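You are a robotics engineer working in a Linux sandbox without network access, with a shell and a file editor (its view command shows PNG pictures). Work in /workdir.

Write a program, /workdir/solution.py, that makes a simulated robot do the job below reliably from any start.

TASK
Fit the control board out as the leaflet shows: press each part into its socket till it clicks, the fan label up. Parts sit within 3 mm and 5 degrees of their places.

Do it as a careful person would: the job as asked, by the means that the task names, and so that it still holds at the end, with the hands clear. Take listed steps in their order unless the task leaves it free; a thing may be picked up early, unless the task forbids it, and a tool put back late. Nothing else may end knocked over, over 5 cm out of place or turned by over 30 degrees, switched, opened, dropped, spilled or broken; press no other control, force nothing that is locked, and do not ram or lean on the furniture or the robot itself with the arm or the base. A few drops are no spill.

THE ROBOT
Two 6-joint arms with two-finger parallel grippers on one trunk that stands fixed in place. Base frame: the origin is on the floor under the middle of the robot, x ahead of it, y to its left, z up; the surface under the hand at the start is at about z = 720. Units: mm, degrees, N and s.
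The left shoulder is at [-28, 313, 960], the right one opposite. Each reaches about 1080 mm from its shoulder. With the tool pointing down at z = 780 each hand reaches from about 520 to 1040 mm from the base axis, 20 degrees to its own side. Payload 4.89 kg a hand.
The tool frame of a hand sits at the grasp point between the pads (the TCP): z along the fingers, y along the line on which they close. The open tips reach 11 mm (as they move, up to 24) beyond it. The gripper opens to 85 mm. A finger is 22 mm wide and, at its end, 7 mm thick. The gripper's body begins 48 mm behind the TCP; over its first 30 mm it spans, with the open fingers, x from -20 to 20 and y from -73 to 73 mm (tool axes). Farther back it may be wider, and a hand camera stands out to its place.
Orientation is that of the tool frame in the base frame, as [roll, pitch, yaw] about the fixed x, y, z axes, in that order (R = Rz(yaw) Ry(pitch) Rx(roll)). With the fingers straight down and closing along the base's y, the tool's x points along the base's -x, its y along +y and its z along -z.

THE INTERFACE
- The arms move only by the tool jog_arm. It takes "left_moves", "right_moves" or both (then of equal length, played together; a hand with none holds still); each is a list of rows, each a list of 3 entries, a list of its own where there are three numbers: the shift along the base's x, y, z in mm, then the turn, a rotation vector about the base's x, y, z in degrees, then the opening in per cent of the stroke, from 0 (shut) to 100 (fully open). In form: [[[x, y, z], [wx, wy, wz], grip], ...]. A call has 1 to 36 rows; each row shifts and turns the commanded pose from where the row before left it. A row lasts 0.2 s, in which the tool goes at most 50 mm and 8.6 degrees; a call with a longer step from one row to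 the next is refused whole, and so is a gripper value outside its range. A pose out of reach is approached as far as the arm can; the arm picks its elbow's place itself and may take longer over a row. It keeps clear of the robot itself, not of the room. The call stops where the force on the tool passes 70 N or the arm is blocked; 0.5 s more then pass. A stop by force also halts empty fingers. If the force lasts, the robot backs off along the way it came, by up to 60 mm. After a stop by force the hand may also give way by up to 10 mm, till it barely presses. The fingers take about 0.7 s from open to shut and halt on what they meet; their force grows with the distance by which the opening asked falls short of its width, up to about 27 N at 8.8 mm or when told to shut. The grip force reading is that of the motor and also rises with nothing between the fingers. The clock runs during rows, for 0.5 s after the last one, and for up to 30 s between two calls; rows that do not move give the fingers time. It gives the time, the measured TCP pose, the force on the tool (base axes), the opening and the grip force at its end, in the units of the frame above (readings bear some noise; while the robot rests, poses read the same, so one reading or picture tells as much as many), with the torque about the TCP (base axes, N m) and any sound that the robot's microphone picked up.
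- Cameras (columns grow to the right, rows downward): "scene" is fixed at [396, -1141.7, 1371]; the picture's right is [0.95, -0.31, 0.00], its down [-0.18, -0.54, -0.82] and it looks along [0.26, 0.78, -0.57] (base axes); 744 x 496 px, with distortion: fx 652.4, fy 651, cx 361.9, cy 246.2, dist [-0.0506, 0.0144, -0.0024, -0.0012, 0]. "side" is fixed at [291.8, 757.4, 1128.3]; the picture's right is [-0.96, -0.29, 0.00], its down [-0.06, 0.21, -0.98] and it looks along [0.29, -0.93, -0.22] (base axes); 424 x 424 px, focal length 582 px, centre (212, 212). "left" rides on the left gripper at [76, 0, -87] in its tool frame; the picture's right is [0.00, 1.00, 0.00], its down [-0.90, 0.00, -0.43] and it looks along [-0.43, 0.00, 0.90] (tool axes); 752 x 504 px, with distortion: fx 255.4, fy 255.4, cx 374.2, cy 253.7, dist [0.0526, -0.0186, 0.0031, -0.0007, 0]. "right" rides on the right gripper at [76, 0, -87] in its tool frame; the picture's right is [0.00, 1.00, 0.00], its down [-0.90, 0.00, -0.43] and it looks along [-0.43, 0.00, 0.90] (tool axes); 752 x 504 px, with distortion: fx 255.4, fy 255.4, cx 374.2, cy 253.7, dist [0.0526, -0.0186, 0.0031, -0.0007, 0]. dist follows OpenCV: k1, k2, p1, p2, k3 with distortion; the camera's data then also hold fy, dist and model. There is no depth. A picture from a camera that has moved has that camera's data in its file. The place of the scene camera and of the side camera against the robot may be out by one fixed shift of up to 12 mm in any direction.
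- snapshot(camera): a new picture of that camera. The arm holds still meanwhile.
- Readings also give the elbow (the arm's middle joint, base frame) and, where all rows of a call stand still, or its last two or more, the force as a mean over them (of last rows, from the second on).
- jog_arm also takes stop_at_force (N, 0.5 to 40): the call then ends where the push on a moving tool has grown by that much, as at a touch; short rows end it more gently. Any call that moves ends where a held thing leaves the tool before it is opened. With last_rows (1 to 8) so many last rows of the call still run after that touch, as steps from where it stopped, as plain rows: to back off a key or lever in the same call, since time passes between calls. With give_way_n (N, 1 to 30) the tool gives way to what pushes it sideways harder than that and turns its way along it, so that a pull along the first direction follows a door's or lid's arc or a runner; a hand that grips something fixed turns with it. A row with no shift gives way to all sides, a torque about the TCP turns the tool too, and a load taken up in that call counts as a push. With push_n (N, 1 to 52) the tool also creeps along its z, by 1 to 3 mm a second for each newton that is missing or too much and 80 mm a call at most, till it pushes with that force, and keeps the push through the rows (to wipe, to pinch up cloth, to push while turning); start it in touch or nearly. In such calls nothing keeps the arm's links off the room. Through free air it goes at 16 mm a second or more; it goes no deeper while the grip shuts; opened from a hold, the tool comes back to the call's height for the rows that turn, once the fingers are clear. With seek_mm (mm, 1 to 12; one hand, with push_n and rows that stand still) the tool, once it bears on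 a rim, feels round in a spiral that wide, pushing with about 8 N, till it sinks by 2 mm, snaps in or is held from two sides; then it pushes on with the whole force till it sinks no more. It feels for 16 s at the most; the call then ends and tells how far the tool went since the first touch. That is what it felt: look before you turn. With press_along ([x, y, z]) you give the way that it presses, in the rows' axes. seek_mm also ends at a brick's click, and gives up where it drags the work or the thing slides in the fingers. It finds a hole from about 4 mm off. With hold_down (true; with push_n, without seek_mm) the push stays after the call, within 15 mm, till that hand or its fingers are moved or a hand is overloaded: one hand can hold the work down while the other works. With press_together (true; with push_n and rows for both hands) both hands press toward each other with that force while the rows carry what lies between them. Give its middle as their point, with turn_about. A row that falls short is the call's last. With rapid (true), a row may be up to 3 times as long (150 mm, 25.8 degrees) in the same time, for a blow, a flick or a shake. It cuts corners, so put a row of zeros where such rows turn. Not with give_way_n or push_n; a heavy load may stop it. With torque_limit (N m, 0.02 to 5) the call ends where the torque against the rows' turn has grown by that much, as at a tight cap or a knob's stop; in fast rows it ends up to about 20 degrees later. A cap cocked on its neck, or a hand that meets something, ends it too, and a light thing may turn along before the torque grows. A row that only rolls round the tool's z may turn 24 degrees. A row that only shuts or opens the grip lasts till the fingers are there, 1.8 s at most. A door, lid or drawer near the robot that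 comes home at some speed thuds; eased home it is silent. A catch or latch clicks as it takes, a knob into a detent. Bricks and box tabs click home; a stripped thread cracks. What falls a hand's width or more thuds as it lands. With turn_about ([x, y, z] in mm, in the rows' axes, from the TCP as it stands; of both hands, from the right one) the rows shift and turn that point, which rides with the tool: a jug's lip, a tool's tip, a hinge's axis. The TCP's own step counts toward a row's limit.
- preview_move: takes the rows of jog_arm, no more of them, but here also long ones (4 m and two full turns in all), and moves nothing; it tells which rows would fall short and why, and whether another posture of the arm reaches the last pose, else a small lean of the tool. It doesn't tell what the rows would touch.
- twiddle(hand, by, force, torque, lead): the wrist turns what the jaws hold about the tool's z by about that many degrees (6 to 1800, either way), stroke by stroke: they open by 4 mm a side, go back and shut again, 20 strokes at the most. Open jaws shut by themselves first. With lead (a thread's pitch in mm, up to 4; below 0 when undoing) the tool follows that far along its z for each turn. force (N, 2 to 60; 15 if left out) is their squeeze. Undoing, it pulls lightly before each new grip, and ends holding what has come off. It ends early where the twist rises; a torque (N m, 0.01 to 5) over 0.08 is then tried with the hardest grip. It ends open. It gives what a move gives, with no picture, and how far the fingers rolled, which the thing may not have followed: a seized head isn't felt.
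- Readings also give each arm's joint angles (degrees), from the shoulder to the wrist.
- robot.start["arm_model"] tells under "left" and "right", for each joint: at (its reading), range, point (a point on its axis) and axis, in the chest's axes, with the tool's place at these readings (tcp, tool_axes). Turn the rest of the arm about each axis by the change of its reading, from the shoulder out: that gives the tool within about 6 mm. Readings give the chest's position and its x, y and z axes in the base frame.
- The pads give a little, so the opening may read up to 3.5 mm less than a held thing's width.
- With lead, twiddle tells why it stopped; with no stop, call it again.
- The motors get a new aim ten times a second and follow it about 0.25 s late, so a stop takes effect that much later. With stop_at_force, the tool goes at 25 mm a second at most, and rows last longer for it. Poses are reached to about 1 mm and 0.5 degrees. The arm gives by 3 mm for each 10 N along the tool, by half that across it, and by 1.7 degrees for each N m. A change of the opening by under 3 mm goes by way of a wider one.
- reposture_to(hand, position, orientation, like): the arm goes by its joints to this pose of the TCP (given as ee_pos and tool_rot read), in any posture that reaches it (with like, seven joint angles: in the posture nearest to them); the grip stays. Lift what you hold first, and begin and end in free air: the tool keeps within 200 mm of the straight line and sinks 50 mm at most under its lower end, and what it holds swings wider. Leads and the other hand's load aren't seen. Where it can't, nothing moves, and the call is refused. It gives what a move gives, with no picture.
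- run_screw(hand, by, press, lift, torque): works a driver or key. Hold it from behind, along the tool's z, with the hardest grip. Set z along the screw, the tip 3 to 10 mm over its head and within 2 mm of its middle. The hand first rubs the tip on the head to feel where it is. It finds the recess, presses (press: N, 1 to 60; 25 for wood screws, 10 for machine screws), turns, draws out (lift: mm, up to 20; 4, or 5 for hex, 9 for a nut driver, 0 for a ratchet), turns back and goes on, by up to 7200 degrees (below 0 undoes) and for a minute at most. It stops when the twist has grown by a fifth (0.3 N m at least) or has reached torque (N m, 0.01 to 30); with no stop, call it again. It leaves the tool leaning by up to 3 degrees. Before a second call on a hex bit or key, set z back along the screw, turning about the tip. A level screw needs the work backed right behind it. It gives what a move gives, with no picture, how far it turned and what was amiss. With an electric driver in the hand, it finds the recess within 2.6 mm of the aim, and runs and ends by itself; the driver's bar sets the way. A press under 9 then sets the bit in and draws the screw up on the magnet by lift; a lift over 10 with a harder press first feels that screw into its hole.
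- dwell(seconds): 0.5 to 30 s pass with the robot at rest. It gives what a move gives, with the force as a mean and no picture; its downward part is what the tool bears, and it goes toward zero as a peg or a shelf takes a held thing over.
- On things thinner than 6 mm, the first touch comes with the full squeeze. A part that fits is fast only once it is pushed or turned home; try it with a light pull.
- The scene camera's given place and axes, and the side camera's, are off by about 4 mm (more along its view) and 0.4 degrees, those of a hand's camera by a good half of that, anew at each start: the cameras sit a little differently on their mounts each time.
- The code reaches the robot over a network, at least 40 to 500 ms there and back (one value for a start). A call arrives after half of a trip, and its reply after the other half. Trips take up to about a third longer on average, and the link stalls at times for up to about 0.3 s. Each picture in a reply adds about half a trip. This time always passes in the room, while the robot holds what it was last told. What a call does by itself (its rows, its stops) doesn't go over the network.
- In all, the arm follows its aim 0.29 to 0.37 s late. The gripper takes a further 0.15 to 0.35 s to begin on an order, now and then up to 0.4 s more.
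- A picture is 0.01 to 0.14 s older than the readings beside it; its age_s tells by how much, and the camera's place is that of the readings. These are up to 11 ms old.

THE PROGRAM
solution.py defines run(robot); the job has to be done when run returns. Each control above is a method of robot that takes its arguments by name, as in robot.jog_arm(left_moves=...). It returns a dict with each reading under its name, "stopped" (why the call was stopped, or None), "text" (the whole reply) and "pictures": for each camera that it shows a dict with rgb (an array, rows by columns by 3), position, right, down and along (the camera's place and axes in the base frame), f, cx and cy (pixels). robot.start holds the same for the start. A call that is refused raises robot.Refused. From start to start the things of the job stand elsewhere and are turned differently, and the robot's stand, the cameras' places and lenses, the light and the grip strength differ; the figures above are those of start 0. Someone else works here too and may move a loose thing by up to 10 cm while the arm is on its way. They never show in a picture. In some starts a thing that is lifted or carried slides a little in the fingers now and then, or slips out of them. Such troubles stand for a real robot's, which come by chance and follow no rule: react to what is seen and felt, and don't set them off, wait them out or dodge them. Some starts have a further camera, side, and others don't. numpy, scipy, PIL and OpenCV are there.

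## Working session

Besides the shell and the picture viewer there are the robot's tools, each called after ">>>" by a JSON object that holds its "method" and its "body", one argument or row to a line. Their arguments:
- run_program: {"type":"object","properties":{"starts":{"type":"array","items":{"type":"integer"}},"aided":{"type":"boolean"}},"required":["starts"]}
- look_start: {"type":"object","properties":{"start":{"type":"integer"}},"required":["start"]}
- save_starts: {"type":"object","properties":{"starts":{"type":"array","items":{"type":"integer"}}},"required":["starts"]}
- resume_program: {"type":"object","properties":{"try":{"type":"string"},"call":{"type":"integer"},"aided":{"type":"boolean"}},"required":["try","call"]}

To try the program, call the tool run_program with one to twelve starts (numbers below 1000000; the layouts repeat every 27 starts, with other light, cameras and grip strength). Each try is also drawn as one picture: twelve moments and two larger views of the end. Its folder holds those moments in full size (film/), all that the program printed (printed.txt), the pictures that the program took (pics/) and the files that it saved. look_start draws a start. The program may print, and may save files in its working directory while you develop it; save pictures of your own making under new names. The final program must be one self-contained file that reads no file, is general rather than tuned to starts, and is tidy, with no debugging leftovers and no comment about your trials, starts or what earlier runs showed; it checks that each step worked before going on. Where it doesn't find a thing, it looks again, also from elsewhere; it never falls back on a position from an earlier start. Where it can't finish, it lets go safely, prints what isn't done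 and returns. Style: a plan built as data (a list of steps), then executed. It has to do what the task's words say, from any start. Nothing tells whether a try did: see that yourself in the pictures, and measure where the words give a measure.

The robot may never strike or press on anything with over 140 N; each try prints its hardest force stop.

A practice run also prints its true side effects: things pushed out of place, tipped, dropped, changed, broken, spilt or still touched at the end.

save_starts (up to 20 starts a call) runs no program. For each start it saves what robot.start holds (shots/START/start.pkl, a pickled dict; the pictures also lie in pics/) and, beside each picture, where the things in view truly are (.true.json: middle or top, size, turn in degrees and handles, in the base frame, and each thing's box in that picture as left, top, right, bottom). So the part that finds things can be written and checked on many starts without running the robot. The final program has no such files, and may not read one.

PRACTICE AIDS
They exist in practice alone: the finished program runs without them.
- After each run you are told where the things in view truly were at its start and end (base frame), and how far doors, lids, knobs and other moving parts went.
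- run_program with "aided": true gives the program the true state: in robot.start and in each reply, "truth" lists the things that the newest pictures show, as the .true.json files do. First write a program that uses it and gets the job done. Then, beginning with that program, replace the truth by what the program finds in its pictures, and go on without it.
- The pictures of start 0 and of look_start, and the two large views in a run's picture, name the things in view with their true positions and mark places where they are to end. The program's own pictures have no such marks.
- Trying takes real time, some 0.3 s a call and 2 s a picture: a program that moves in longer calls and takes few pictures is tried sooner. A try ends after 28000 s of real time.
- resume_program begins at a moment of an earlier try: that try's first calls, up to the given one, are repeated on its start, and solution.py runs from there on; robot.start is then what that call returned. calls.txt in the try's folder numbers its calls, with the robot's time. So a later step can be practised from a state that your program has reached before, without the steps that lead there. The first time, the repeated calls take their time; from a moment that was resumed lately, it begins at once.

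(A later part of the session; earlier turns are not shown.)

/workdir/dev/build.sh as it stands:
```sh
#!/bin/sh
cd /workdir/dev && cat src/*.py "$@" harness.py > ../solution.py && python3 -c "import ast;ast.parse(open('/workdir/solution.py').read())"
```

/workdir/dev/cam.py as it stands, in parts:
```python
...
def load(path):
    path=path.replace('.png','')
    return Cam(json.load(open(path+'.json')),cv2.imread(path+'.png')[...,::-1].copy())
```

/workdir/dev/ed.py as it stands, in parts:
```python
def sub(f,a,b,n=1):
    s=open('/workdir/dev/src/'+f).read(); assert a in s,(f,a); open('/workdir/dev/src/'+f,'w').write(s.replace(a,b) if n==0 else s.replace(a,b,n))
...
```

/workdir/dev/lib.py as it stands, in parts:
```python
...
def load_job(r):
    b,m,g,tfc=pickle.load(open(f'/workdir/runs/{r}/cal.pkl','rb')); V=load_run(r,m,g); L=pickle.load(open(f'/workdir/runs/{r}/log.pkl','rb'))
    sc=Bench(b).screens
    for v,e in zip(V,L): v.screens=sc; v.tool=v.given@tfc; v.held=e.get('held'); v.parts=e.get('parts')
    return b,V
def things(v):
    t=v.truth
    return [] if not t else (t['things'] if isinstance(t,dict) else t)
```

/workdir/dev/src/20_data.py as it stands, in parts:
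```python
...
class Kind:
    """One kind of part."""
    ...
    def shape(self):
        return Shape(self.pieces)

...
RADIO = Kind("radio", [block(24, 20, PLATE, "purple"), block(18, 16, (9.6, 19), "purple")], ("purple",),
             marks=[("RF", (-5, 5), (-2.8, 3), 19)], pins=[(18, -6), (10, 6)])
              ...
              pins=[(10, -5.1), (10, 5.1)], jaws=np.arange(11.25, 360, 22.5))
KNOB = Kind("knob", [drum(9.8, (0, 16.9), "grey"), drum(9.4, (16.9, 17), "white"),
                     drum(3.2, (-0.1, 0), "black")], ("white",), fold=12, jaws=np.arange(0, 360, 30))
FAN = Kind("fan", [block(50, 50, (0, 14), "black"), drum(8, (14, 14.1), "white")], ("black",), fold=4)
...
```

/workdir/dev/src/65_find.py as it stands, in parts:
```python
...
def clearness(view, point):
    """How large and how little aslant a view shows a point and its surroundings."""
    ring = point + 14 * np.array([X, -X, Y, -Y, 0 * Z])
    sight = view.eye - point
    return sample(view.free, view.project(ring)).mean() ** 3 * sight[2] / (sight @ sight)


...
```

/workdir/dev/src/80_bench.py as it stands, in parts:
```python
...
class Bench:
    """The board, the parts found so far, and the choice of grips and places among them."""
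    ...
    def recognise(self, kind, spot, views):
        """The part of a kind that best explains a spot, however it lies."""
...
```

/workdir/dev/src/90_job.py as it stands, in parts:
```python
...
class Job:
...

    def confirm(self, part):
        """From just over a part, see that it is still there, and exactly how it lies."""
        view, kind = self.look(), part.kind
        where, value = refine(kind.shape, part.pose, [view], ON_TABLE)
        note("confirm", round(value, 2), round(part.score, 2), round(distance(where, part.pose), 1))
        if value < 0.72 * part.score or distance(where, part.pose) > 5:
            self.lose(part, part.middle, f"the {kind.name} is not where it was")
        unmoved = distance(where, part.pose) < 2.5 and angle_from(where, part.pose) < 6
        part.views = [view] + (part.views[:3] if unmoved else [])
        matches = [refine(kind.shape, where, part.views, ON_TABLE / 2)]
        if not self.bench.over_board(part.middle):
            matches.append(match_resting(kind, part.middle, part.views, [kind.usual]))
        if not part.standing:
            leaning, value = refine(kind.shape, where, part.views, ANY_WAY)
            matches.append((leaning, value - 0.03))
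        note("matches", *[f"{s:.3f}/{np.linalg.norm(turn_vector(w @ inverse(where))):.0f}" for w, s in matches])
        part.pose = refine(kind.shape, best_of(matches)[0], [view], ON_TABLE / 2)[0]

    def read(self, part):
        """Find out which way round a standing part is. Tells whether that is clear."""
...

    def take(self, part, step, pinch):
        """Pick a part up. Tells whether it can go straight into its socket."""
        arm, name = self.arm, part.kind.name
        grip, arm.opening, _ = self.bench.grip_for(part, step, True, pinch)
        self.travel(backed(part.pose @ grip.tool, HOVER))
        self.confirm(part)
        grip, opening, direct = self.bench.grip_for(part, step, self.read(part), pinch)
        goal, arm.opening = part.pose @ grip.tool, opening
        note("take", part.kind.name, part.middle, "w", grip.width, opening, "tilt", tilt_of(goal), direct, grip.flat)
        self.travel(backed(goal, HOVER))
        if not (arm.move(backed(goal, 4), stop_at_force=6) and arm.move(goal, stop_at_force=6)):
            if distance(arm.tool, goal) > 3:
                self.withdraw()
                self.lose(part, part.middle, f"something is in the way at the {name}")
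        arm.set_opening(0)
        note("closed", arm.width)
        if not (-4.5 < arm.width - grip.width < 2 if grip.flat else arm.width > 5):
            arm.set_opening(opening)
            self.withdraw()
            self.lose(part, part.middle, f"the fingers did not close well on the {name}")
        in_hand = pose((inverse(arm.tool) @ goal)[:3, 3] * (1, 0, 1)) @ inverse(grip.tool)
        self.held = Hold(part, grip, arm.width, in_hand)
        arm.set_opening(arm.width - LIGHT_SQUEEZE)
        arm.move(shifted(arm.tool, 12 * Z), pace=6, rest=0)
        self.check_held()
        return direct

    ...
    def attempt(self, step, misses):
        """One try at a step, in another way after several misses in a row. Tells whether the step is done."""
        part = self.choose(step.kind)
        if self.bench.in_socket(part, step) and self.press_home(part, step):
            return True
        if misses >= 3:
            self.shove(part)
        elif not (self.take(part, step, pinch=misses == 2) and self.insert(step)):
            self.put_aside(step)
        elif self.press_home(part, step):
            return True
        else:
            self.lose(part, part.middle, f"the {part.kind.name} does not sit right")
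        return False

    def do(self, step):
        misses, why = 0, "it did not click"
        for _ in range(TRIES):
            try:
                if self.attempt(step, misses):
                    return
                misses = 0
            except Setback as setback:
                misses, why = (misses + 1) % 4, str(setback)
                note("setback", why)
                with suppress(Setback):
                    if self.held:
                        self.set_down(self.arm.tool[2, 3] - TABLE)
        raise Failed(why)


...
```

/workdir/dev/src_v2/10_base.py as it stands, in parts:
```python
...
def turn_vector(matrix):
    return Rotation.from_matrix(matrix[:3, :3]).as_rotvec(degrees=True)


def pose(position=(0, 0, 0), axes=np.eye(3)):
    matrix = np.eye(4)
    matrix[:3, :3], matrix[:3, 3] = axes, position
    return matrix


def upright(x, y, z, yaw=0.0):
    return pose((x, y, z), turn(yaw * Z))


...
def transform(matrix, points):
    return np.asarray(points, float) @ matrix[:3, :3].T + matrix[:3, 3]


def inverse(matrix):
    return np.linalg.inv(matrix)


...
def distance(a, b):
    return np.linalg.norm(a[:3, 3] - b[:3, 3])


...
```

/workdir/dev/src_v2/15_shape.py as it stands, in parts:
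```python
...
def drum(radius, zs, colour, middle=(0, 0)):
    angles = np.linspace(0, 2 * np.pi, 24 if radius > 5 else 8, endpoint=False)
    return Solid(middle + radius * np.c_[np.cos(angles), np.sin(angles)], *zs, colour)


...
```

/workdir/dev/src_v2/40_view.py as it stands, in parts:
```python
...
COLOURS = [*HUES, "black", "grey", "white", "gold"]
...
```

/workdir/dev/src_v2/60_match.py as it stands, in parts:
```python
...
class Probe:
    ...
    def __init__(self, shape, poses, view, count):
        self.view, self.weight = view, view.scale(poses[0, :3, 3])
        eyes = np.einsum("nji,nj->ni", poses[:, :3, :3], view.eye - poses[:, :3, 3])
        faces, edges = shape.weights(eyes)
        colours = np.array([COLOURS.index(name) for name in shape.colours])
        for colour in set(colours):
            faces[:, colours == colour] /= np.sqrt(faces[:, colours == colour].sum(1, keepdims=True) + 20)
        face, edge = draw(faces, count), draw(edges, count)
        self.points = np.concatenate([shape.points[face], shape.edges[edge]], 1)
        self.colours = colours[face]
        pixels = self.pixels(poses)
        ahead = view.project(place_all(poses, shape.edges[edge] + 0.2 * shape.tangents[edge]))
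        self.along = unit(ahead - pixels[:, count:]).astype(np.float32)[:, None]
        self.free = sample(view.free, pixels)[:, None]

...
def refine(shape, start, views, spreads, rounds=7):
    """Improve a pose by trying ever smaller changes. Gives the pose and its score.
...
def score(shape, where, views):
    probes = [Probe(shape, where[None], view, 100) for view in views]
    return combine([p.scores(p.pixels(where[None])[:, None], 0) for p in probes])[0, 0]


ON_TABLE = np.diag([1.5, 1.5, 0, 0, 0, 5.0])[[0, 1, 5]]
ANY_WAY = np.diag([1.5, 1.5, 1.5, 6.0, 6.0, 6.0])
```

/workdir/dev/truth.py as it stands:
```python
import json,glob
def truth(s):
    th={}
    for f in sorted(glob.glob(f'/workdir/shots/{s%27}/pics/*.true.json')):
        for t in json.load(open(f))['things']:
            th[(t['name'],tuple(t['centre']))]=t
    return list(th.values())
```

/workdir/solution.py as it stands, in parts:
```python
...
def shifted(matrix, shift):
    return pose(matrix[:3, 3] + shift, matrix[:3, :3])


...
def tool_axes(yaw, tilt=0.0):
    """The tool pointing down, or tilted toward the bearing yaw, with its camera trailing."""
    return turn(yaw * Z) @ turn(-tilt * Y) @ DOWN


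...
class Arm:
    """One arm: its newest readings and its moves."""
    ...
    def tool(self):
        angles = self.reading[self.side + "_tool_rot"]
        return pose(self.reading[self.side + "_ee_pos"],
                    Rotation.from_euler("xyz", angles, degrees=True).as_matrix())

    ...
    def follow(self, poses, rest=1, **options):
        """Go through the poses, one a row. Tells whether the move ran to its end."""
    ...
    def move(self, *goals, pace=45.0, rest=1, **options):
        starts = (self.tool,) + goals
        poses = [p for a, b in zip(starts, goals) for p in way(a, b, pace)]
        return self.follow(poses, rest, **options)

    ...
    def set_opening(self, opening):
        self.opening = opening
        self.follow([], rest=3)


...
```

View /workdir/pics/t.png

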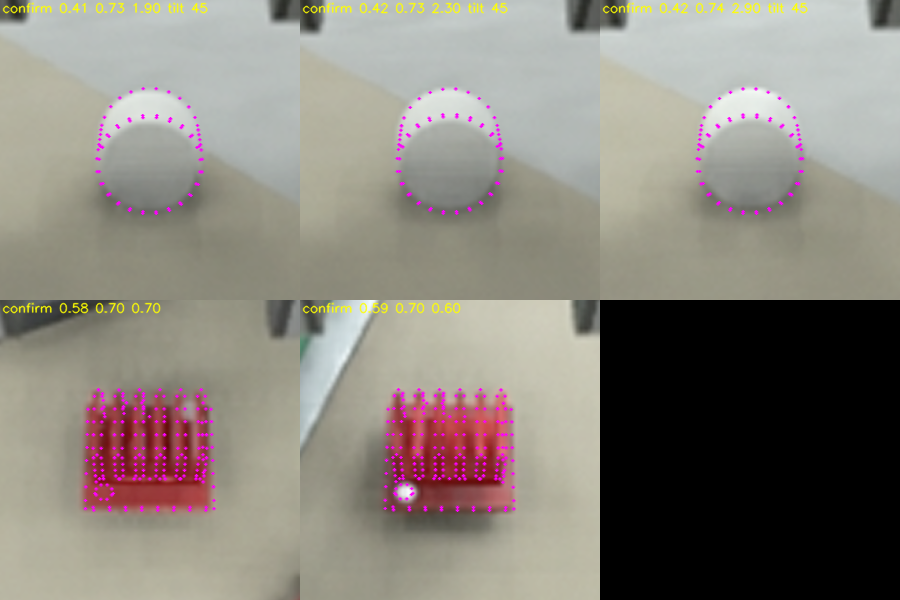

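```bash
cd /workdir/dev; python3 - <<'EOF'
from ed import *
sub('60_match.py','''        colours = np.array([COLOURS.index(name) for name in shape.colours])
        for colour in set(colours):
            faces[:, colours == colour] /= np.sqrt(faces[:, colours == colour].sum(1, keepdims=True) + 20)
''','''        shaded = (shape.colours == "white") & (poses[:, 2, :3] @ shape.normals.T < 0.6)
        colours = np.where(shaded, COLOURS.index("grey"), [COLOURS.index(name) for name in shape.colours])
        for same in (colours == colour for colour in np.unique(colours)):
            faces = np.where(same, faces / np.sqrt((faces * same).sum(1, keepdims=True) + 20), faces)
''')
sub('60_match.py','self.colours = colours[face]','self.colours = np.take_along_axis(colours, face, 1)')
sub('20_data.py','''KNOB = Kind("knob", [drum(9.8, (0, 16.9), "grey"), drum(9.4, (16.9, 17), "white"),
                     drum(3.2, (-0.1, 0), "black")], ("white",), fold=12, jaws=np.arange(0, 360, 30))''',
'''KNOB = Kind("knob", [drum(9.8, (0, 17), "white"), drum(3.2, (-0.1, 0), "black")], ("white",), fold=12,
            jaws=np.arange(0, 360, 30))''')
sub('90_job.py','''    def confirm(self, part):
        """From just over a part, see that it is still there, and exactly how it lies."""''','''    def confirm(self, part, share):
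        """From just over a part, see that it still matches by some share of its score, and exactly how it lies."""''')
sub('90_job.py','value < 0.72 * part.score','value < share * part.score')
sub('90_job.py','''    def take(self, part, step, pinch):
        """Pick a part up. Tells whether it can go straight into its socket."""
        arm, name = self.arm, part.kind.name''','''    def take(self, part, step, misses):
        """Pick a part up. Tells whether it can go straight into its socket."""
        arm, name, pinch = self.arm, part.kind.name, misses >= 2''')
sub('90_job.py','self.confirm(part)','self.confirm(part, 0.45 if misses else 0.72)')
sub('90_job.py','self.take(part, step, pinch=misses == 2)','self.take(part, step, misses)')
sub('90_job.py','''        misses, why = 0, "it did not click"
''','''        misses, why, self.last_known = 0, "it did not click", None
''')
EOF
cat > g9.py <<'EOF'
from lib import *
for r in ['022_start7','018_start2','019_start1','019_start3','019_start6','020_start5']:
    b,V=load_job(r); out=[]
    for v in V:
        for p in (v.parts or []):
            if p[0]=='knob' and not p[2] and not v.held and clearness(v,p[1][:3,3])>0.0035:
                t=[t for t in things(v) if t['name']=='push-on knob'][0]
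                if np.linalg.norm(t['centre']-transform(p[1],KNOB.shape.middle))<3:
                    w,s=refine(KNOB.shape,p[1],[v],ON_TABLE); out.append(f"{t['tilt']}:{s:.2f}/{np.linalg.norm(t['centre']-transform(w,KNOB.shape.middle)):.1f}")
    print(r,' '.join(out))
EOF
python3 g9.py; cat f9.py | head -30
```

```text
022_start7 0:0.72/1.4 0:0.64/1.0 0:0.76/1.3 0:0.71/1.5 0:0.76/1.5 0:0.63/1.3 0:0.66/1.4 0:0.75/1.2 0:0.69/1.5 0:0.75/1.1 0:0.69/1.4 0:0.73/1.6 0:0.78/1.2 0:0.62/1.0 0:0.73/1.2 0:0.69/1.4 0:0.73/1.3 0:0.70/1.5 0:0.72/1.7 0:0.75/1.1 0:0.70/1.5 0:0.74/1.2 0:0.70/1.3 0:0.71/1.5 0:0.59/2.9 0:0.73/1.7 86:0.74/0.8 90:0.71/1.1 90:0.81/1.6 90:0.76/1.2
018_start2 0:0.79/0.9 0:0.69/1.0 0:0.59/0.9 0:0.63/0.6 0:0.61/0.7 0:0.59/0.6 0:0.75/0.7 0:0.69/0.9 0:0.70/1.1 0:0.69/1.3 0:0.85/1.6
019_start1 0:0.70/1.7 0:0.71/1.4
019_start3 0:0.78/1.5 0:0.73/1.1 0:0.74/1.1 0:0.74/1.1
019_start6 0:0.74/1.0 0:0.70/0.7 0:0.74/0.9 0:0.77/1.2
020_start5 0:0.65/0.7 0:0.69/1.3
from lib import *
# true and false scores in the survey
T_={};F_={}
for r in ['017_start3','017_start12','017_start1','017_start14']+SURV:
    b,V=load_job(r) if r.startswith('017') else load_survey(r)
    V=V[1:10]; B=Bench(b)
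    th=truth(int(r.split('start')[1])) 
    if r.startswith('017'): th=list({(t['name'],tuple(t['centre'])):t for v in V for t in things(v)}.values())
    for k in KINDS:
        spots=[s for s in colour_spots(k,k.colours[:1],V,b[:3,3],BENCH_REACH,[6 if k.lying else 14]) if B.vacant(s) and not B.over_board(s)]
        for s in spots[:B.missing(k)+6]:
            vs=best_views(V,s); T,val=match_resting(k,s,vs,[k.usual]); m=transform(T,k.shape.middle)
            t=min(th,key=lambda t:np.linalg.norm(np.array(t['centre'])[:2]-m[:2])); d=np.linalg.norm(np.array(t['centre'])[:2]-m[:2])
            if NAMES.get(t['name']) is k and d<9: T_.setdefault(k.name,{}).setdefault((r,tuple(t['centre'])),[]).append(val)
            else: F_.setdefault(k.name,[]).append((round(float(val),2),t['name'][:6] if d<20 else '-'))
        for t in th:
            if NAMES.get(t['name']) is k: B.parts.append(Part(*true_pose(t),1,[]))
for k in KINDS: print(k.name,len(T_[k.name]),np.sort([max(v) for v in T_[k.name].values()])[:4],sorted(F_.get(k.name,[]))[::-1][:4])
```

```bash
cd /workdir/dev; awk 'NR%120==0' /tmp/mon.txt | tail -22 | cut -c1-60 | tr '\n' ';'; sed -e 's/    for k in KINDS:$/    for k in KINDS:\n        if k not in (KNOB,FAN):\n            B.parts+=[Part(*true_pose(t),1,[]) for t in th if NAMES.get(t["name"]) is k]; continue/' -e 's/^for k in KINDS: print/for k in (KNOB,FAN): print/' f9.py > f9k.py; time python3 f9k.py; cat > g9.py <<'EOF'
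from lib import *
b,V=load_job('022_start7')
tr=open('/workdir/runs/022_start7/trace.txt').read().split('\n')
for i,l in enumerate(tr):
    if l.startswith('    # confirm 0.4') :
        k=int(tr[i-1].split()[-1]); v=V[k]; T=[p[1] for p in v.parts if p[0]=='knob'][0]
        w,s=refine(KNOB.shape,T,[v],ON_TABLE); t=[t for t in things(v) if t['name']=='push-on knob'][0]; print(s,distance(w,T),t['centre'],t['yaw'],t['tilt'],T[:3,2])
        p=Bench(b).recognise(KNOB,transform(T,KNOB.shape.middle),V[k-3:k]); print('   ',p.score,p.middle,p.pose[:3,2])
EOF
python3 g9.py
```

```text
02:03:24 430 127:agent 17:root ;02:09:26 365 17:root 15:agent ;02:15:28 413 118:agent 17:root ;02:21:32 568 167:agent 165:agent ;02:27:37 500 137:agent 137:agent ;02:33:39 311 16:root 13:root ;02:39:41 295 16:root 13:root ;02:45:43 286 16:root 13:root ;02:51:45 282 16:root 13:root ;02:57:47 277 16:root 13:root ;03:03:50 272 16:root 13:root ;03:09:52 347 16:root 13:root ;03:15:54 708 420:agent 16:root ;03:21:57 718 422:agent 16:root ;03:27:58 722 429:agent 16:root ;03:34:00 726 432:agent 16:root ;03:40:02 736 444:agent 16:root ;03:46:04 753 456:agent 16:root ;03:52:06 312 17:root 13:root ;knob 12 [0.67 0.67 0.69 0.69] [(0.37, '-'), (0.34, '-'), (0.33, 'contro'), (0.32, '-')]
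fan 12 [0.77 0.77 0.78 0.78] [(0.42, 'displa'), (0.38, 'displa'), (0.37, 'contro'), (0.35, 'displa')]
0.5437540092793082 0.8376527322127585 [592.0, -680.0, 730.0] 61.0 90 [-0.87  0.49  0.  ]
    0.7674199047501296 [ 590.94 -680.01  729.72] [-0.87  0.5   0.  ]
0.5519218099668617 2.0807101253882263 [592.0, -680.0, 730.0] 61.0 90 [-0.87  0.5   0.  ]
    0.7717154359224102 [ 591.16 -679.99  729.72] [-0.87  0.49  0.  ]
0.5395031448664481 2.3133030147253075 [595.0, -682.0, 730.0] 58.0 90 [-0.85  0.53  0.  ]
    0.7660152569163724 [ 593.86 -681.3   729.72] [-0.85  0.53  0.  ]
0.5571629072040795 0.8207026765812838 [595.0, -682.0, 730.0] 58.0 90 [-0.84  0.54  0.  ]
    0.7728802419148446 [ 593.88 -681.46  729.72] [-0.84  0.54  0.  ]
0.5494719686395095 0.7620941253542172 [596.0, -684.0, 730.0] 56.0 90 [-0.81  0.58  0.  ]
    0.7648112131536415 [ 595.13 -683.48  729.72] [-0.82  0.58  0.  ]
0.5363300232131601 2.530425076678229 [596.0, -684.0, 730.0] 56.0 90 [-0.82  0.58  0.  ]
    0.7649353215604751 [ 595.39 -683.52  729.72] [-0.82  0.58  0.  ]
real	0m45.810s
user	0m46.099s
sys	0m1.034s
```

```bash
cd /workdir/dev; ./build.sh
```

```text
(no output)
```

>>> {"method": "run_program", "body": {
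  "starts": [62,63,64,65],
  "aided": true
}}

```text
start 62: the program ran to its end; ended at 1026 s after 402 calls; force stops 0; side effects: none; picture: runs/023_start62/film.png
truly, at the start (base frame, mm): controller module middle [711.0, -208.0, 729.0], turned -116.0 degrees; motor driver middle [600.0, -292.0, 731.0], turned 45.0 degrees; motor driver middle [705.0, -387.0, 731.0], turned 89.0 degrees; motor driver middle [818.0, -105.0, 731.0], turned 118.0 degrees; relay middle [771.0, -114.0, 732.0], turned -82.0 degrees; relay middle [965.0, -38.0, 732.0], turned 49.0 degrees; terminal plug middle [874.0, -674.0, 731.0], turned 153.0 degrees; terminal plug middle [676.0, -434.0, 731.0], turned 124.0 degrees; terminal plug middle [959.0, -617.0, 731.0], turned -97.0 degrees; fuse middle [725.0, -144.0, 724.0], turned -3.0 degrees; fuse middle [601.0, -150.0, 724.0], turned -107.0 degrees; display module middle [677.0, -295.0, 729.0], turned 148.0 degrees; radio module middle [614.0, -443.0, 729.0], turned 14.0 degrees; buzzer middle [897.0, -570.0, 730.0], turned -160.0 degrees; push-on knob middle [849.0, -586.0, 728.0], turned -168.0 degrees; cooling fan middle [773.0, -551.0, 727.0], turned -69.0 degrees
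truly, at the end (base frame, mm): controller module middle [837.0, -261.0, 743.0], turned -90.0 degrees; motor driver middle [839.0, -336.0, 745.0], turned -90.0 degrees; motor driver middle [839.0, -376.0, 745.0], turned -90.0 degrees; motor driver middle [839.0, -416.0, 745.0], turned -90.0 degrees; relay middle [889.0, -284.0, 746.0], turned -90.0 degrees; relay middle [889.0, -242.0, 746.0], turned -90.0 degrees; terminal plug middle [887.0, -336.0, 744.0], turned 90.0 degrees; terminal plug middle [887.0, -416.0, 744.0], turned 90.0 degrees; terminal plug middle [887.0, -376.0, 744.0], turned -90.0 degrees; fuse middle [783.0, -435.0, 747.0], turned 90.0 degrees; fuse middle [783.0, -390.0, 747.0], turned 90.0 degrees; display module middle [785.0, -252.0, 743.0], turned -90.0 degrees; radio module middle [783.0, -344.0, 742.0], turned -90.0 degrees; buzzer middle [841.0, -450.0, 744.0], turned 92.0 degrees; push-on knob middle [783.0, -302.0, 748.0], turned -139.0 degrees; cooling fan middle [839.0, -376.0, 769.0], turned -90.0 degrees
All parts are fitted.
tilts [('radio ', 4)] of 16
real 778 cpu 75 mem 492 | fingers did not close well on controller

start 63: the program ran to its end; ended at 983 s after 417 calls; force stops 0; side effects: none; picture: runs/023_start63/film.png
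truly, at the start (base frame, mm): controller module middle [558.0, -139.0, 729.0], turned 53.0 degrees; motor driver middle [792.0, -443.0, 731.0], turned 130.0 degrees; motor driver middle [676.0, -607.0, 731.0], turned -173.0 degrees; motor driver middle [566.0, -219.0, 731.0], turned -138.0 degrees; relay middle [554.0, -521.0, 732.0], turned -179.0 degrees; relay middle [694.0, -233.0, 732.0], turned 139.0 degrees; terminal plug middle [676.0, -653.0, 731.0], turned -36.0 degrees; terminal plug middle [754.0, -629.0, 731.0], turned 61.0 degrees; terminal plug middle [615.0, -672.0, 731.0], turned 51.0 degrees; fuse middle [560.0, -274.0, 724.0], turned 126.0 degrees; fuse middle [825.0, -160.0, 724.0], turned 120.0 degrees; display module middle [763.0, -153.0, 729.0], turned 2.0 degrees; radio module middle [557.0, -406.0, 729.0], turned -175.0 degrees; buzzer middle [456.0, -371.0, 730.0], turned -118.0 degrees; push-on knob middle [797.0, -502.0, 728.0], turned -85.0 degrees; cooling fan middle [527.0, -612.0, 727.0], turned 141.0 degrees
truly, at the end (base frame, mm): controller module middle [687.0, -361.0, 743.0], turned -90.0 degrees; motor driver middle [689.0, -516.0, 745.0], turned -90.0 degrees; motor driver middle [689.0, -476.0, 745.0], turned -90.0 degrees; motor driver middle [689.0, -436.0, 745.0], turned -90.0 degrees; relay middle [739.0, -384.0, 746.0], turned -90.0 degrees; relay middle [739.0, -341.0, 746.0], turned -90.0 degrees; terminal plug middle [737.0, -516.0, 744.0], turned -90.0 degrees; terminal plug middle [737.0, -436.0, 744.0], turned 90.0 degrees; terminal plug middle [737.0, -476.0, 744.0], turned -90.0 degrees; fuse middle [633.0, -490.0, 747.0], turned 90.0 degrees; fuse middle [633.0, -536.0, 747.0], turned 90.0 degrees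; display module middle [635.0, -352.0, 743.0], turned -90.0 degrees; radio module middle [633.0, -444.0, 742.0], turned -90.0 degrees; buzzer middle [691.0, -550.0, 744.0], turned 91.0 degrees; push-on knob middle [633.0, -402.0, 748.0], turned -78.0 degrees; cooling fan middle [689.0, -476.0, 769.0], turned -180.0 degrees
All parts are fitted.
tilts [] of 16
real 758 cpu 66 mem 459 | fingers did not close well on terminal plug

start 64: the program ran to its end; ended at 1206 s after 461 calls; force stops 0; side effects: none; picture: runs/023_start64/film.png
truly, at the start (base frame, mm): controller module middle [633.0, -165.0, 729.0], turned -92.0 degrees; motor driver middle [718.0, -161.0, 731.0], turned 27.0 degrees; motor driver middle [471.0, -156.0, 731.0], turned 36.0 degrees; motor driver middle [625.0, -86.0, 731.0], turned 1.0 degrees; relay middle [562.0, -294.0, 732.0], turned -142.0 degrees; relay middle [615.0, -220.0, 732.0], turned 159.0 degrees; terminal plug middle [700.0, -551.0, 731.0], turned 60.0 degrees; terminal plug middle [853.0, -403.0, 731.0], turned -135.0 degrees; terminal plug middle [810.0, -554.0, 731.0], turned 3.0 degrees; fuse middle [588.0, -139.0, 724.0], turned -83.0 degrees; fuse middle [609.0, -322.0, 724.0], turned -85.0 degrees; display module middle [806.0, -73.0, 729.0], turned 110.0 degrees; radio module middle [613.0, -265.0, 729.0], turned -19.0 degrees; buzzer middle [679.0, -603.0, 730.0], turned 86.0 degrees; push-on knob middle [689.0, -669.0, 728.0], turned -26.0 degrees; cooling fan middle [573.0, -483.0, 727.0], turned 1.0 degrees
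truly, at the end (base frame, mm): controller module middle [737.0, -261.0, 743.0], turned -90.0 degrees; motor driver middle [739.0, -376.0, 745.0], turned -90.0 degrees; motor driver middle [739.0, -336.0, 745.0], turned -90.0 degrees; motor driver middle [739.0, -416.0, 745.0], turned -90.0 degrees; relay middle [789.0, -242.0, 746.0], turned -90.0 degrees; relay middle [789.0, -283.0, 746.0], turned -90.0 degrees; terminal plug middle [787.0, -376.0, 744.0], turned -90.0 degrees; terminal plug middle [787.0, -416.0, 744.0], turned 90.0 degrees; terminal plug middle [787.0, -336.0, 744.0], turned -90.0 degrees; fuse middle [683.0, -390.0, 747.0], turned 90.0 degrees; fuse middle [683.0, -436.0, 747.0], turned 90.0 degrees; display module middle [685.0, -252.0, 743.0], turned -90.0 degrees; radio module middle [683.0, -344.0, 742.0], turned -90.0 degrees; buzzer middle [741.0, -450.0, 744.0], turned 89.0 degrees; push-on knob middle [683.0, -302.0, 748.0], turned -21.0 degrees; cooling fan middle [739.0, -376.0, 769.0], turned 0.0 degrees
All parts are fitted.
tilts [] of 16
real 921 cpu 93 mem 444 | display slipped; display slipped; knob is not where it was

start 65: the program ran to its end; ended at 970 s after 389 calls; force stops 0; side effects: none; picture: runs/023_start65/film.png
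truly, at the start (base frame, mm): controller module middle [558.0, -367.0, 729.0], turned -32.0 degrees; motor driver middle [854.0, -338.0, 731.0], turned 92.0 degrees; motor driver middle [572.0, -129.0, 731.0], turned 136.0 degrees; motor driver middle [630.0, -76.0, 731.0], turned 18.0 degrees; relay middle [765.0, -158.0, 732.0], turned 151.0 degrees; relay middle [847.0, -449.0, 732.0], turned 110.0 degrees; terminal plug middle [560.0, -452.0, 731.0], turned -126.0 degrees; terminal plug middle [689.0, -506.0, 731.0], turned -42.0 degrees; terminal plug middle [692.0, -551.0, 731.0], turned -108.0 degrees; fuse middle [696.0, -50.0, 724.0], turned 124.0 degrees; fuse middle [868.0, -85.0, 724.0], turned -28.0 degrees; display module middle [711.0, -161.0, 729.0], turned -115.0 degrees; radio module middle [628.0, -29.0, 729.0], turned -55.0 degrees; buzzer middle [678.0, -612.0, 730.0], turned 153.0 degrees; push-on knob middle [514.0, -232.0, 728.0], turned -168.0 degrees; cooling fan middle [573.0, -541.0, 727.0], turned 71.0 degrees
truly, at the end (base frame, mm): controller module middle [737.0, -261.0, 743.0], turned -90.0 degrees; motor driver middle [739.0, -416.0, 745.0], turned -90.0 degrees; motor driver middle [739.0, -336.0, 745.0], turned -91.0 degrees; motor driver middle [739.0, -376.0, 745.0], turned -90.0 degrees; relay middle [789.0, -284.0, 746.0], turned -90.0 degrees; relay middle [789.0, -241.0, 746.0], turned -90.0 degrees; terminal plug middle [787.0, -336.0, 744.0], turned -90.0 degrees; terminal plug middle [787.0, -375.0, 744.0], turned -90.0 degrees; terminal plug middle [787.0, -416.0, 744.0], turned -90.0 degrees; fuse middle [683.0, -390.0, 747.0], turned 90.0 degrees; fuse middle [683.0, -436.0, 747.0], turned 90.0 degrees;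 display module middle [685.0, -252.0, 743.0], turned -90.0 degrees; radio module middle [683.0, -344.0, 741.0], turned -90.0 degrees; buzzer middle [741.0, -450.0, 744.0], turned 92.0 degrees; push-on knob middle [683.0, -302.0, 748.0], turned -167.0 degrees; cooling fan middle [739.0, -376.0, 769.0], turned 90.0 degrees
All parts are fitted.
tilts [] of 16
real 739 cpu 56 mem 442 |
```

```bash
cd /workdir; awk '/== RF/{f=1} /== BZ/{f=0} f' runs/023_start62/trace.txt | tail -16 | cut -c1-175; for r in 62 63; do grep -B9 -A6 "did not close well" runs/023_start$r/trace.txt | cut -c1-150; done; cat > dev/g10.py <<'EOF'
import pickle,sys
for r in sys.argv[2:]:
    L=pickle.load(open(f'/workdir/runs/{r}/log.pkl','rb')); last=None
    for e in L:
        t=e['truth']; t=[] if not t else (t['things'] if isinstance(t,dict) else t)
        x=sorted((x['centre'],x['yaw'],x['tilt']) for x in t if x['name'].startswith(sys.argv[1]))
        if x and x!=last: print(r,e['n'],x); last=x
EOF
python3 dev/g10.py radio 023_start62;  python3 dev/g10.py contr 023_start62
```

```text
320 t=836.5 [613.7, -443.8, 768.3] [-179.7, 0.2, -166.5] F[-0.6, 1.0, 0.3] w15.8   
321 t=842.9 [784.9, -346.0, 791.7] [179.8, -0.4, 90.5] F[0.2, -1.6, -0.4] w15.8   
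322 t=844.1 [782.5, -345.2, 783.6] [179.9, 0.3, 90.0] F[-1.2, -0.1, -0.6] w15.8 {'stop_at_force': 4}  
323 t=845.8 [784.4, -343.4, 778.8] [-179.8, 0.0, 89.9] F[-0.6, -0.1, 0.1] w15.8 {'stop_at_force': 4}  
324 t=846.9 [783.7, -344.1, 778.1] [-179.8, -0.1, 90.0] F[0.6, 0.1, 0.8] w15.8   
325 t=848.5 [783.7, -344.2, 778.0] [-179.8, -0.1, 89.9] F[-0.7, -0.3, -0.5] w15.8   
326 t=852.3 [783.5, -344.5, 770.4] [-179.9, -0.3, 89.7] F[1.2, 0.4, 1.8] w15.8 {'push_n': 20, 'seek_mm': 3, 'press_along': [0, 0, -1]} stopped in row 3 (right hand): it sank a
    # pressed [-0.27 -0.18  1.4 ] 0.40 True
327 t=854.1 [783.5, -344.5, 770.4] [-179.9, -0.2, 89.7] F[0.2, -0.1, 0.4] w24.8   
328 t=856.6 [783.1, -344.8, 824.8] [-179.9, -0.2, 89.7] F[0.7, -0.5, 0.0] w24.8   
329 t=858.7 [783.1, -344.8, 824.8] [-179.9, -0.2, 89.7] F[0.7, 0.7, 0.3] w0.1   
330 t=861.0 [784.2, -344.5, 791.6] [-179.9, -0.2, 89.7] F[0.1, 0.3, -0.4] w0.1   
331 t=862.8 [783.9, -344.5, 775.5] [179.8, 0.1, 90.1] F[0.3, 1.0, 1.1] w0.1 {'stop_at_force': 3} stopped in row 1 (right hand): the force on the tool changed by as much as was
332 t=864.7 [784.3, -344.5, 775.1] [179.7, 0.1, 90.2] F[-3.5, 0.1, 17.3] w0.1 {'push_n': 16}  
333 t=867.2 [783.1, -343.6, 822.5] [179.8, 0.1, 90.1] F[-0.3, 0.0, -0.3] w0.1   
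    # seated -0.90
    # marks inf
    # take controller [ 711.06 -208.3   729.5 ] w 20.00 33.00 tilt 0.00 True True
26 t=78.1 [711.8, -208.8, 810.4] [-179.9, -0.1, -115.3] F[-0.1, 0.9, 1.1] w32.6   
27 t=81.2 [710.5, -208.6, 761.6] [-180.0, -0.1, -115.8] F[-0.3, -0.4, 0.1] w32.6 {'stop_at_force': 6}  
28 t=82.5 [710.6, -208.7, 755.6] [179.6, 0.1, -115.3] F[-0.3, -0.4, -0.2] w32.6 {'stop_at_force': 6}  
29 t=84.6 [711.1, -208.3, 755.7] [179.6, 0.1, -115.3] F[0.5, 1.1, 0.6] w0.2   
    # closed 0.20
30 t=86.7 [711.1, -208.3, 755.7] [179.6, 0.1, -115.3] F[-0.3, -0.6, 0.2] w32.9   
31 t=89.1 [712.0, -208.6, 810.5] [179.7, 0.1, -115.3] F[0.4, 0.0, 0.7] w32.9   
    # setback the fingers did not close well on the controller
32 t=97.3 [712.4, -191.6, 818.0] [-179.8, 10.1, 90.1] F[0.1, -0.1, -0.3] w84.8   
33 picture 12
34 t=103.2 [726.3, -208.3, 818.1] [179.9, -10.3, 179.7] F[-0.1, 0.2, 0.9] w84.8   
35 picture 13
36 t=109.1 [710.3, -223.9, 818.1] [-179.8, 10.0, -90.1] F[0.3, 0.2, -0.2] w84.8   
37 picture 14
    # marks inf
    # take terminal plug [ 676.54 -652.63  731.  ] w 16.00 29.00 tilt 0.00 True True
203 t=480.2 [676.4, -652.2, 809.4] [-179.9, 0.2, 145.1] F[-0.2, -0.6, -0.2] w29.1   
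204 t=483.1 [677.8, -652.5, 758.8] [-179.9, 0.1, 144.6] F[-0.7, -0.4, -0.1] w29.1 {'stop_at_force': 6}  
205 t=484.3 [675.6, -652.0, 754.5] [179.7, -0.1, 145.1] F[0.1, 0.2, -0.4] w29.1 {'stop_at_force': 6}  
206 t=486.0 [675.6, -652.1, 754.5] [179.7, -0.1, 145.1] F[0.7, 0.1, 0.3] w0.2   
    # closed 0.20
207 t=487.9 [675.6, -652.1, 754.5] [179.7, -0.1, 145.1] F[0.2, -0.6, 0.4] w28.8   
208 t=490.3 [674.4, -653.1, 809.4] [179.7, -0.1, 145.1] F[-0.3, -0.5, 0.2] w28.8   
    # setback the fingers did not close well on the terminal plug
209 t=495.3 [676.0, -635.4, 820.0] [-179.9, 10.0, 89.7] F[0.8, -0.4, 0.2] w85.0   
210 picture 20
211 t=500.9 [693.3, -652.6, 818.8] [-179.9, -9.9, -179.8] F[-0.3, 0.1, -0.4] w85.0   
212 picture 21
213 t=506.2 [675.6, -668.9, 819.6] [180.0, 9.8, -90.2] F[-0.4, 0.3, -0.2] w85.0   
214 picture 22
023_start62 3 [([614.0, -443.0, 729.0], 14.0, 0)]
023_start62 335 [([783.0, -344.0, 742.0], -90.0, 4)]
023_start62 3 [([711.0, -208.0, 729.0], -116.0, 0)]
023_start62 33 [([617.0, -227.0, 729.0], -99.0, 0)]
023_start62 65 [([837.0, -261.0, 743.0], -90.0, 0)]
```

```bash
awk '$1>"03:54" && NR%40==0' /tmp/mon.txt | cut -c1-60 | tr '\n' ';'; cat /workdir/dev/mon.sh; cat /sys/fs/cgroup/memory.max 2>/dev/null; free -m; cd /workdir/dev; cat > g11.py <<'EOF'
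from lib import *
b,V=load_job('023_start62')
T=b@upright(-2,-50,1.0)
vs=sorted([v for v in V if v.n>333],key=lambda v:-clearness(v,T[:3,3]))[:3]
print([(v.n,clearness(v,T[:3,3])) for v in vs])
w,s=refine(RADIO.shape,T,vs,ANY_WAY); print(s,score(RADIO.shape,T,vs),turn_vector(inverse(T)@w),(inverse(T)@w)[:3,3])
EOF
python3 g11.py
```

```text
03:54:06 396 17:root 13:root ;03:56:07 570 125:agent 125:agent ;03:58:08 1782 432:agent 398:agent ;04:00:09 1750 400:agent 400:agent ;04:02:10 1716 400:agent 399:agent ;04:04:11 1743 442:agent 393:agent ;04:06:11 1672 407:agent 394:agent ;04:08:12 1684 434:agent 396:agent ;04:10:13 607 319:agent 17:root ;04:12:14 335 17:root 13:root ;#!/bin/sh
while true; do echo "$(date +%T) $(free -m | awk 'NR==2{print $3}') $(ps -eo rss,user,comm --sort=-rss | awk 'NR>1&&NR<4{printf "%d:%s ", $1/1024,$2}')"; sleep 3; done > /tmp/mon.txt
               total        used        free      shared  buff/cache   available
Mem:            3984         332        3568          13         309        3652
Swap:              0           0           0
[(402, np.float64(0.0016301351915286506)), (381, np.float64(0.0009377915249728584)), (335, np.float64(0.0))]
0.603969406198936 0.5537839427172536 [-3.96 -0.85 -1.84] [-0.62  0.35 -0.98]
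```

```bash
cd /workdir/dev; cat > t_press.py <<'EOF'


def run(robot):
    arm = Arm(robot, "right")
    def tr(tag):
        r = robot.snapshot(camera="right")
        t = r.get("truth"); t = t["things"] if isinstance(t, dict) else t
        print(tag, arm.tool[:3, 3], arm.reading["right_contact_force"], [(x["centre"], x["tilt"], x["yaw"]) for x in t if x["name"].startswith("radio")])
    tr("before")
    arm.set_opening(0)
    for yaw, dx in ((-90, 1.0), (0, 0), (-90, -1.5), (0, 2), (0, -2)):
        goal = pose((783 + dx, -344.5, 732 + 1 + 19 + 24), tool_axes(yaw))
        arm.move(shifted(goal, 15 * Z), rest=2)
        arm.move(shifted(goal, -6 * Z), stop_at_force=3, rest=0)
        tr(f"touch {yaw} {dx}")
        arm.follow([], rest=5, push_n=16)
        tr("pushed")
        arm.move(shifted(goal, 40 * Z), pace=15, rest=2)
        tr("after")
EOF
cat src/*.py t_press.py > ../solution.py; echo "def note(*a): pass" >> ../solution.py
```

```text
(no output)
```

>>> {"method": "resume_program", "body": {
  "try": "023_start62",
  "call": 328,
  "aided": true
}}

```text
start 62: the program ran to its end; ended at 910 s after 37 calls; force stops 0; side effects: none; picture: runs/024_start62/film.png
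truly, at the start (base frame, mm): controller module middle [711.0, -208.0, 729.0], turned -116.0 degrees; motor driver middle [600.0, -292.0, 731.0], turned 45.0 degrees; motor driver middle [705.0, -387.0, 731.0], turned 89.0 degrees; motor driver middle [818.0, -105.0, 731.0], turned 118.0 degrees; relay middle [771.0, -114.0, 732.0], turned -82.0 degrees; relay middle [965.0, -38.0, 732.0], turned 49.0 degrees; terminal plug middle [874.0, -674.0, 731.0], turned 153.0 degrees; terminal plug middle [676.0, -434.0, 731.0], turned 124.0 degrees; terminal plug middle [959.0, -617.0, 731.0], turned -97.0 degrees; fuse middle [725.0, -144.0, 724.0], turned -3.0 degrees; fuse middle [601.0, -150.0, 724.0], turned -107.0 degrees; display module middle [677.0, -295.0, 729.0], turned 148.0 degrees; radio module middle [614.0, -443.0, 729.0], turned 14.0 degrees; buzzer middle [897.0, -570.0, 730.0], turned -160.0 degrees; push-on knob middle [849.0, -586.0, 728.0], turned -168.0 degrees; cooling fan middle [773.0, -551.0, 727.0], turned -69.0 degrees
truly, at the end (base frame, mm): controller module middle [837.0, -261.0, 743.0], turned -90.0 degrees; motor driver middle [839.0, -336.0, 745.0], turned -90.0 degrees; motor driver middle [839.0, -376.0, 745.0], turned -90.0 degrees; motor driver middle [839.0, -416.0, 745.0], turned -90.0 degrees; relay middle [889.0, -284.0, 746.0], turned -90.0 degrees; relay middle [889.0, -242.0, 746.0], turned -90.0 degrees; terminal plug middle [887.0, -336.0, 744.0], turned 90.0 degrees; terminal plug middle [887.0, -416.0, 744.0], turned 90.0 degrees; terminal plug middle [887.0, -376.0, 744.0], turned -90.0 degrees; fuse middle [783.0, -435.0, 747.0], turned 90.0 degrees; fuse middle [783.0, -390.0, 747.0], turned 90.0 degrees; display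 module middle [785.0, -252.0, 743.0], turned -90.0 degrees; radio module middle [783.0, -344.0, 741.0], turned -90.0 degrees; buzzer middle [897.0, -570.0, 730.0], turned -160.0 degrees; push-on knob middle [849.0, -586.0, 728.0], turned -168.0 degrees; cooling fan middle [773.0, -551.0, 727.0], turned -69.0 degrees
before [ 783.  -344.9  824.8] [-1.2, -0.4, -0.2] [([783.0, -344.0, 742.0], 2, -90.0)]
touch -90 1.0 [ 784.7 -343.9  775.4] [-0.4, -0.1, 1.0] [([783.0, -344.0, 742.0], 2, -90.0)]
pushed [ 785.2 -343.9  775. ] [-4.2, 0.0, 15.5] [([783.0, -344.0, 742.0], 4, -90.0)]
after [ 783.7 -343.9  807.3] [0.0, 0.0, 0.2] [([783.0, -344.0, 742.0], 4, -90.0)]
touch 0 0 [ 783.2 -343.9  775.6] [-0.1, -0.9, 0.8] [([783.0, -344.0, 742.0], 3, -90.0)]
pushed [ 782.4 -343.9  774.6] [-6.6, 1.3, 16.9] [([783.0, -344.0, 741.0], 1, -90.0)]
after [ 784.6 -344.7  808.3] [0.1, 0.6, -0.1] [([783.0, -344.0, 741.0], 0, -90.0)]
touch -90 -1.5 [ 780.8 -344.7  774.5] [-0.6, 0.2, 0.9] [([783.0, -344.0, 741.0], 0, -90.0)]
pushed [ 780.8 -344.7  774.3] [-4.2, -0.9, 14.6] [([783.0, -344.0, 741.0], 0, -90.0)]
after [ 782.5 -344.7  808.8] [-0.2, -0.2, -1.2] [([783.0, -344.0, 741.0], 0, -90.0)]
touch 0 2 [ 784.8 -344.2  774.7] [1.1, -0.3, 1.7] [([783.0, -344.0, 741.0], 0, -90.0)]
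pushed [ 784.9 -344.2  774.5] [-4.2, 0.6, 13.9] [([783.0, -344.0, 741.0], 0, -90.0)]
after [ 784.3 -343.6  809.1] [0.9, 0.1, -0.5] [([783.0, -344.0, 741.0], 0, -90.0)]
touch 0 -2 [ 781.2 -343.9  774.8] [-1.0, -0.8, 1.2] [([783.0, -344.0, 741.0], 0, -90.0)]
pushed [ 781.1 -344.   774.6] [-3.8, 1.0, 16.1] [([783.0, -344.0, 741.0], 0, -90.0)]
after [ 781.  -345.2  807.7] [-0.7, -0.5, -0.3] [([783.0, -344.0, 741.0], 0, -90.0)]
```

```bash
cd /workdir/dev; cat > t_press.py <<'EOF'


def run(robot):
    arm = Arm(robot, "right")
    def tr(tag):
        r = robot.snapshot(camera="right")
        t = r.get("truth"); t = t["things"] if isinstance(t, dict) else t
        print(tag, arm.tool[:3, 3], arm.reading["right_tool_rot"], arm.reading["right_contact_force"], arm.reading["stopped"], [(x["centre"][2], x["tilt"]) for x in t if x["name"].startswith("radio")])
    arm.set_opening(0)
    for yaw, dx, opt in ((-90, 1.0, dict(give_way_n=1)), (-90, 1, dict(press_along=[-.15, 0, -1])), (0, 1, dict(give_way_n=1)), (0, 0, dict(press_along=[-.1, 0, -1])), (0, 0, dict(press_along=[-.2, 0, -1]))):
        goal = pose((783 + dx, -344.5, 732 + 1 + 19 + 24), tool_axes(yaw))
        arm.move(shifted(goal, 15 * Z), rest=2)
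        arm.move(shifted(goal, -6 * Z), stop_at_force=3, rest=0)
        tr(f"touch {yaw} {opt}")
        try: arm.follow([], rest=8, push_n=20, **opt)
        except Setback as e: print(e)
        tr("  pushed")
        arm.move(shifted(goal, 40 * Z), pace=15, rest=2)
        tr("  after")
EOF
cat src/*.py t_press.py > ../solution.py; echo "def note(*a): pass" >> ../solution.py
```

```text
(no output)
```

>>> {"method": "resume_program", "body": {
  "try": "023_start62",
  "call": 328,
  "aided": true
}}

```text
start 62: the program ran to its end; ended at 907 s after 36 calls; force stops 0; side effects: none; picture: runs/025_start62/film.png
truly, at the start (base frame, mm): controller module middle [711.0, -208.0, 729.0], turned -116.0 degrees; motor driver middle [600.0, -292.0, 731.0], turned 45.0 degrees; motor driver middle [705.0, -387.0, 731.0], turned 89.0 degrees; motor driver middle [818.0, -105.0, 731.0], turned 118.0 degrees; relay middle [771.0, -114.0, 732.0], turned -82.0 degrees; relay middle [965.0, -38.0, 732.0], turned 49.0 degrees; terminal plug middle [874.0, -674.0, 731.0], turned 153.0 degrees; terminal plug middle [676.0, -434.0, 731.0], turned 124.0 degrees; terminal plug middle [959.0, -617.0, 731.0], turned -97.0 degrees; fuse middle [725.0, -144.0, 724.0], turned -3.0 degrees; fuse middle [601.0, -150.0, 724.0], turned -107.0 degrees; display module middle [677.0, -295.0, 729.0], turned 148.0 degrees; radio module middle [614.0, -443.0, 729.0], turned 14.0 degrees; buzzer middle [897.0, -570.0, 730.0], turned -160.0 degrees; push-on knob middle [849.0, -586.0, 728.0], turned -168.0 degrees; cooling fan middle [773.0, -551.0, 727.0], turned -69.0 degrees
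truly, at the end (base frame, mm): controller module middle [837.0, -261.0, 743.0], turned -90.0 degrees; motor driver middle [839.0, -336.0, 745.0], turned -90.0 degrees; motor driver middle [839.0, -376.0, 745.0], turned -90.0 degrees; motor driver middle [839.0, -416.0, 745.0], turned -90.0 degrees; relay middle [889.0, -284.0, 746.0], turned -90.0 degrees; relay middle [889.0, -242.0, 746.0], turned -90.0 degrees; terminal plug middle [887.0, -336.0, 744.0], turned 90.0 degrees; terminal plug middle [887.0, -416.0, 744.0], turned 90.0 degrees; terminal plug middle [887.0, -376.0, 744.0], turned -90.0 degrees; fuse middle [783.0, -435.0, 747.0], turned 90.0 degrees; fuse middle [783.0, -390.0, 747.0], turned 90.0 degrees; display module middle [785.0, -252.0, 743.0], turned -90.0 degrees; radio module middle [783.0, -344.0, 741.0], turned -90.0 degrees; buzzer middle [897.0, -570.0, 730.0], turned -160.0 degrees; push-on knob middle [849.0, -586.0, 728.0], turned -168.0 degrees; cooling fan middle [773.0, -551.0, 727.0], turned -69.0 degrees
touch -90 {'give_way_n': 1} [ 784.3 -344.6  775.5] [-179.9, 0.0, 90.0] [0.1, 0.3, 1.7] stopped in row 1 (right hand): the force on the tool changed by as much as was asked; the commanded pose now lies on the row's line, as far along as the tool got [(742.0, 2)]
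  pushed [ 784.  -344.4  774.4] [-179.9, 0.0, 90.1] [-1.5, 0.0, 19.9] None [(741.0, 1)]
  after [ 782.5 -343.8  805.5] [-179.9, 0.0, 90.1] [0.4, -0.2, -0.2] None [(741.0, 0)]
touch -90 {'press_along': [-0.15, 0, -1]} [ 784.5 -344.1  774.6] [-179.9, 0.0, 89.6] [-0.4, -0.8, 0.9] stopped in row 1 (right hand): the force on the tool changed by as much as was asked; the commanded pose now lies on the row's line, as far along as the tool got [(741.0, 0)]
  pushed [ 784.5 -344.1  774.4] [179.8, 0.1, 89.6] [-2.2, -0.2, 22.0] None [(741.0, 1)]
  after [ 782.5 -345.   804.8] [-179.9, -0.2, 90.1] [0.1, 0.3, -0.4] None [(741.0, 0)]
touch 0 {'give_way_n': 1} [ 783.7 -344.1  774.6] [-179.9, 0.0, 179.9] [-0.1, 0.6, 0.7] stopped in row 1 (right hand): the force on the tool changed by as much as was asked; the commanded pose now lies on the row's line, as far along as the tool got [(741.0, 0)]
  pushed [ 783.7 -344.2  774.4] [-180.0, 0.0, 179.9] [0.7, 1.4, 19.3] None [(741.0, 0)]
  after [ 782.3 -344.6  804.9] [-179.6, -0.4, 179.9] [-0.6, 0.5, -0.7] None [(741.0, 0)]
touch 0 {'press_along': [-0.1, 0, -1]} [ 782.6 -344.7  774.8] [180.0, 0.0, 179.9] [0.4, 0.4, 1.4] stopped in row 1 (right hand): the force on the tool changed by as much as was asked; the commanded pose now lies on the row's line, as far along as the tool got [(741.0, 0)]
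  pushed [ 782.6 -344.7  774.6] [179.9, 0.0, 179.9] [-4.8, -2.2, 20.3] None [(741.0, 0)]
  after [ 781.4 -343.9  805.3] [179.9, 0.0, 179.9] [0.5, 1.1, 0.6] None [(741.0, 0)]
touch 0 {'press_along': [-0.2, 0, -1]} [ 782.8 -343.7  774.6] [179.9, 0.0, -179.6] [0.0, -0.1, 1.3] stopped in row 1 (right hand): the force on the tool changed by as much as was asked; the commanded pose now lies on the row's line, as far along as the tool got [(741.0, 0)]
  pushed [ 782.6 -343.8  774.4] [179.8, 0.5, -179.6] [-1.1, 1.5, 19.3] None [(741.0, 0)]
  after [ 780.9 -344.9  805.5] [-180.0, -0.3, 179.9] [0.3, -0.1, -0.5] None [(741.0, 0)]
```

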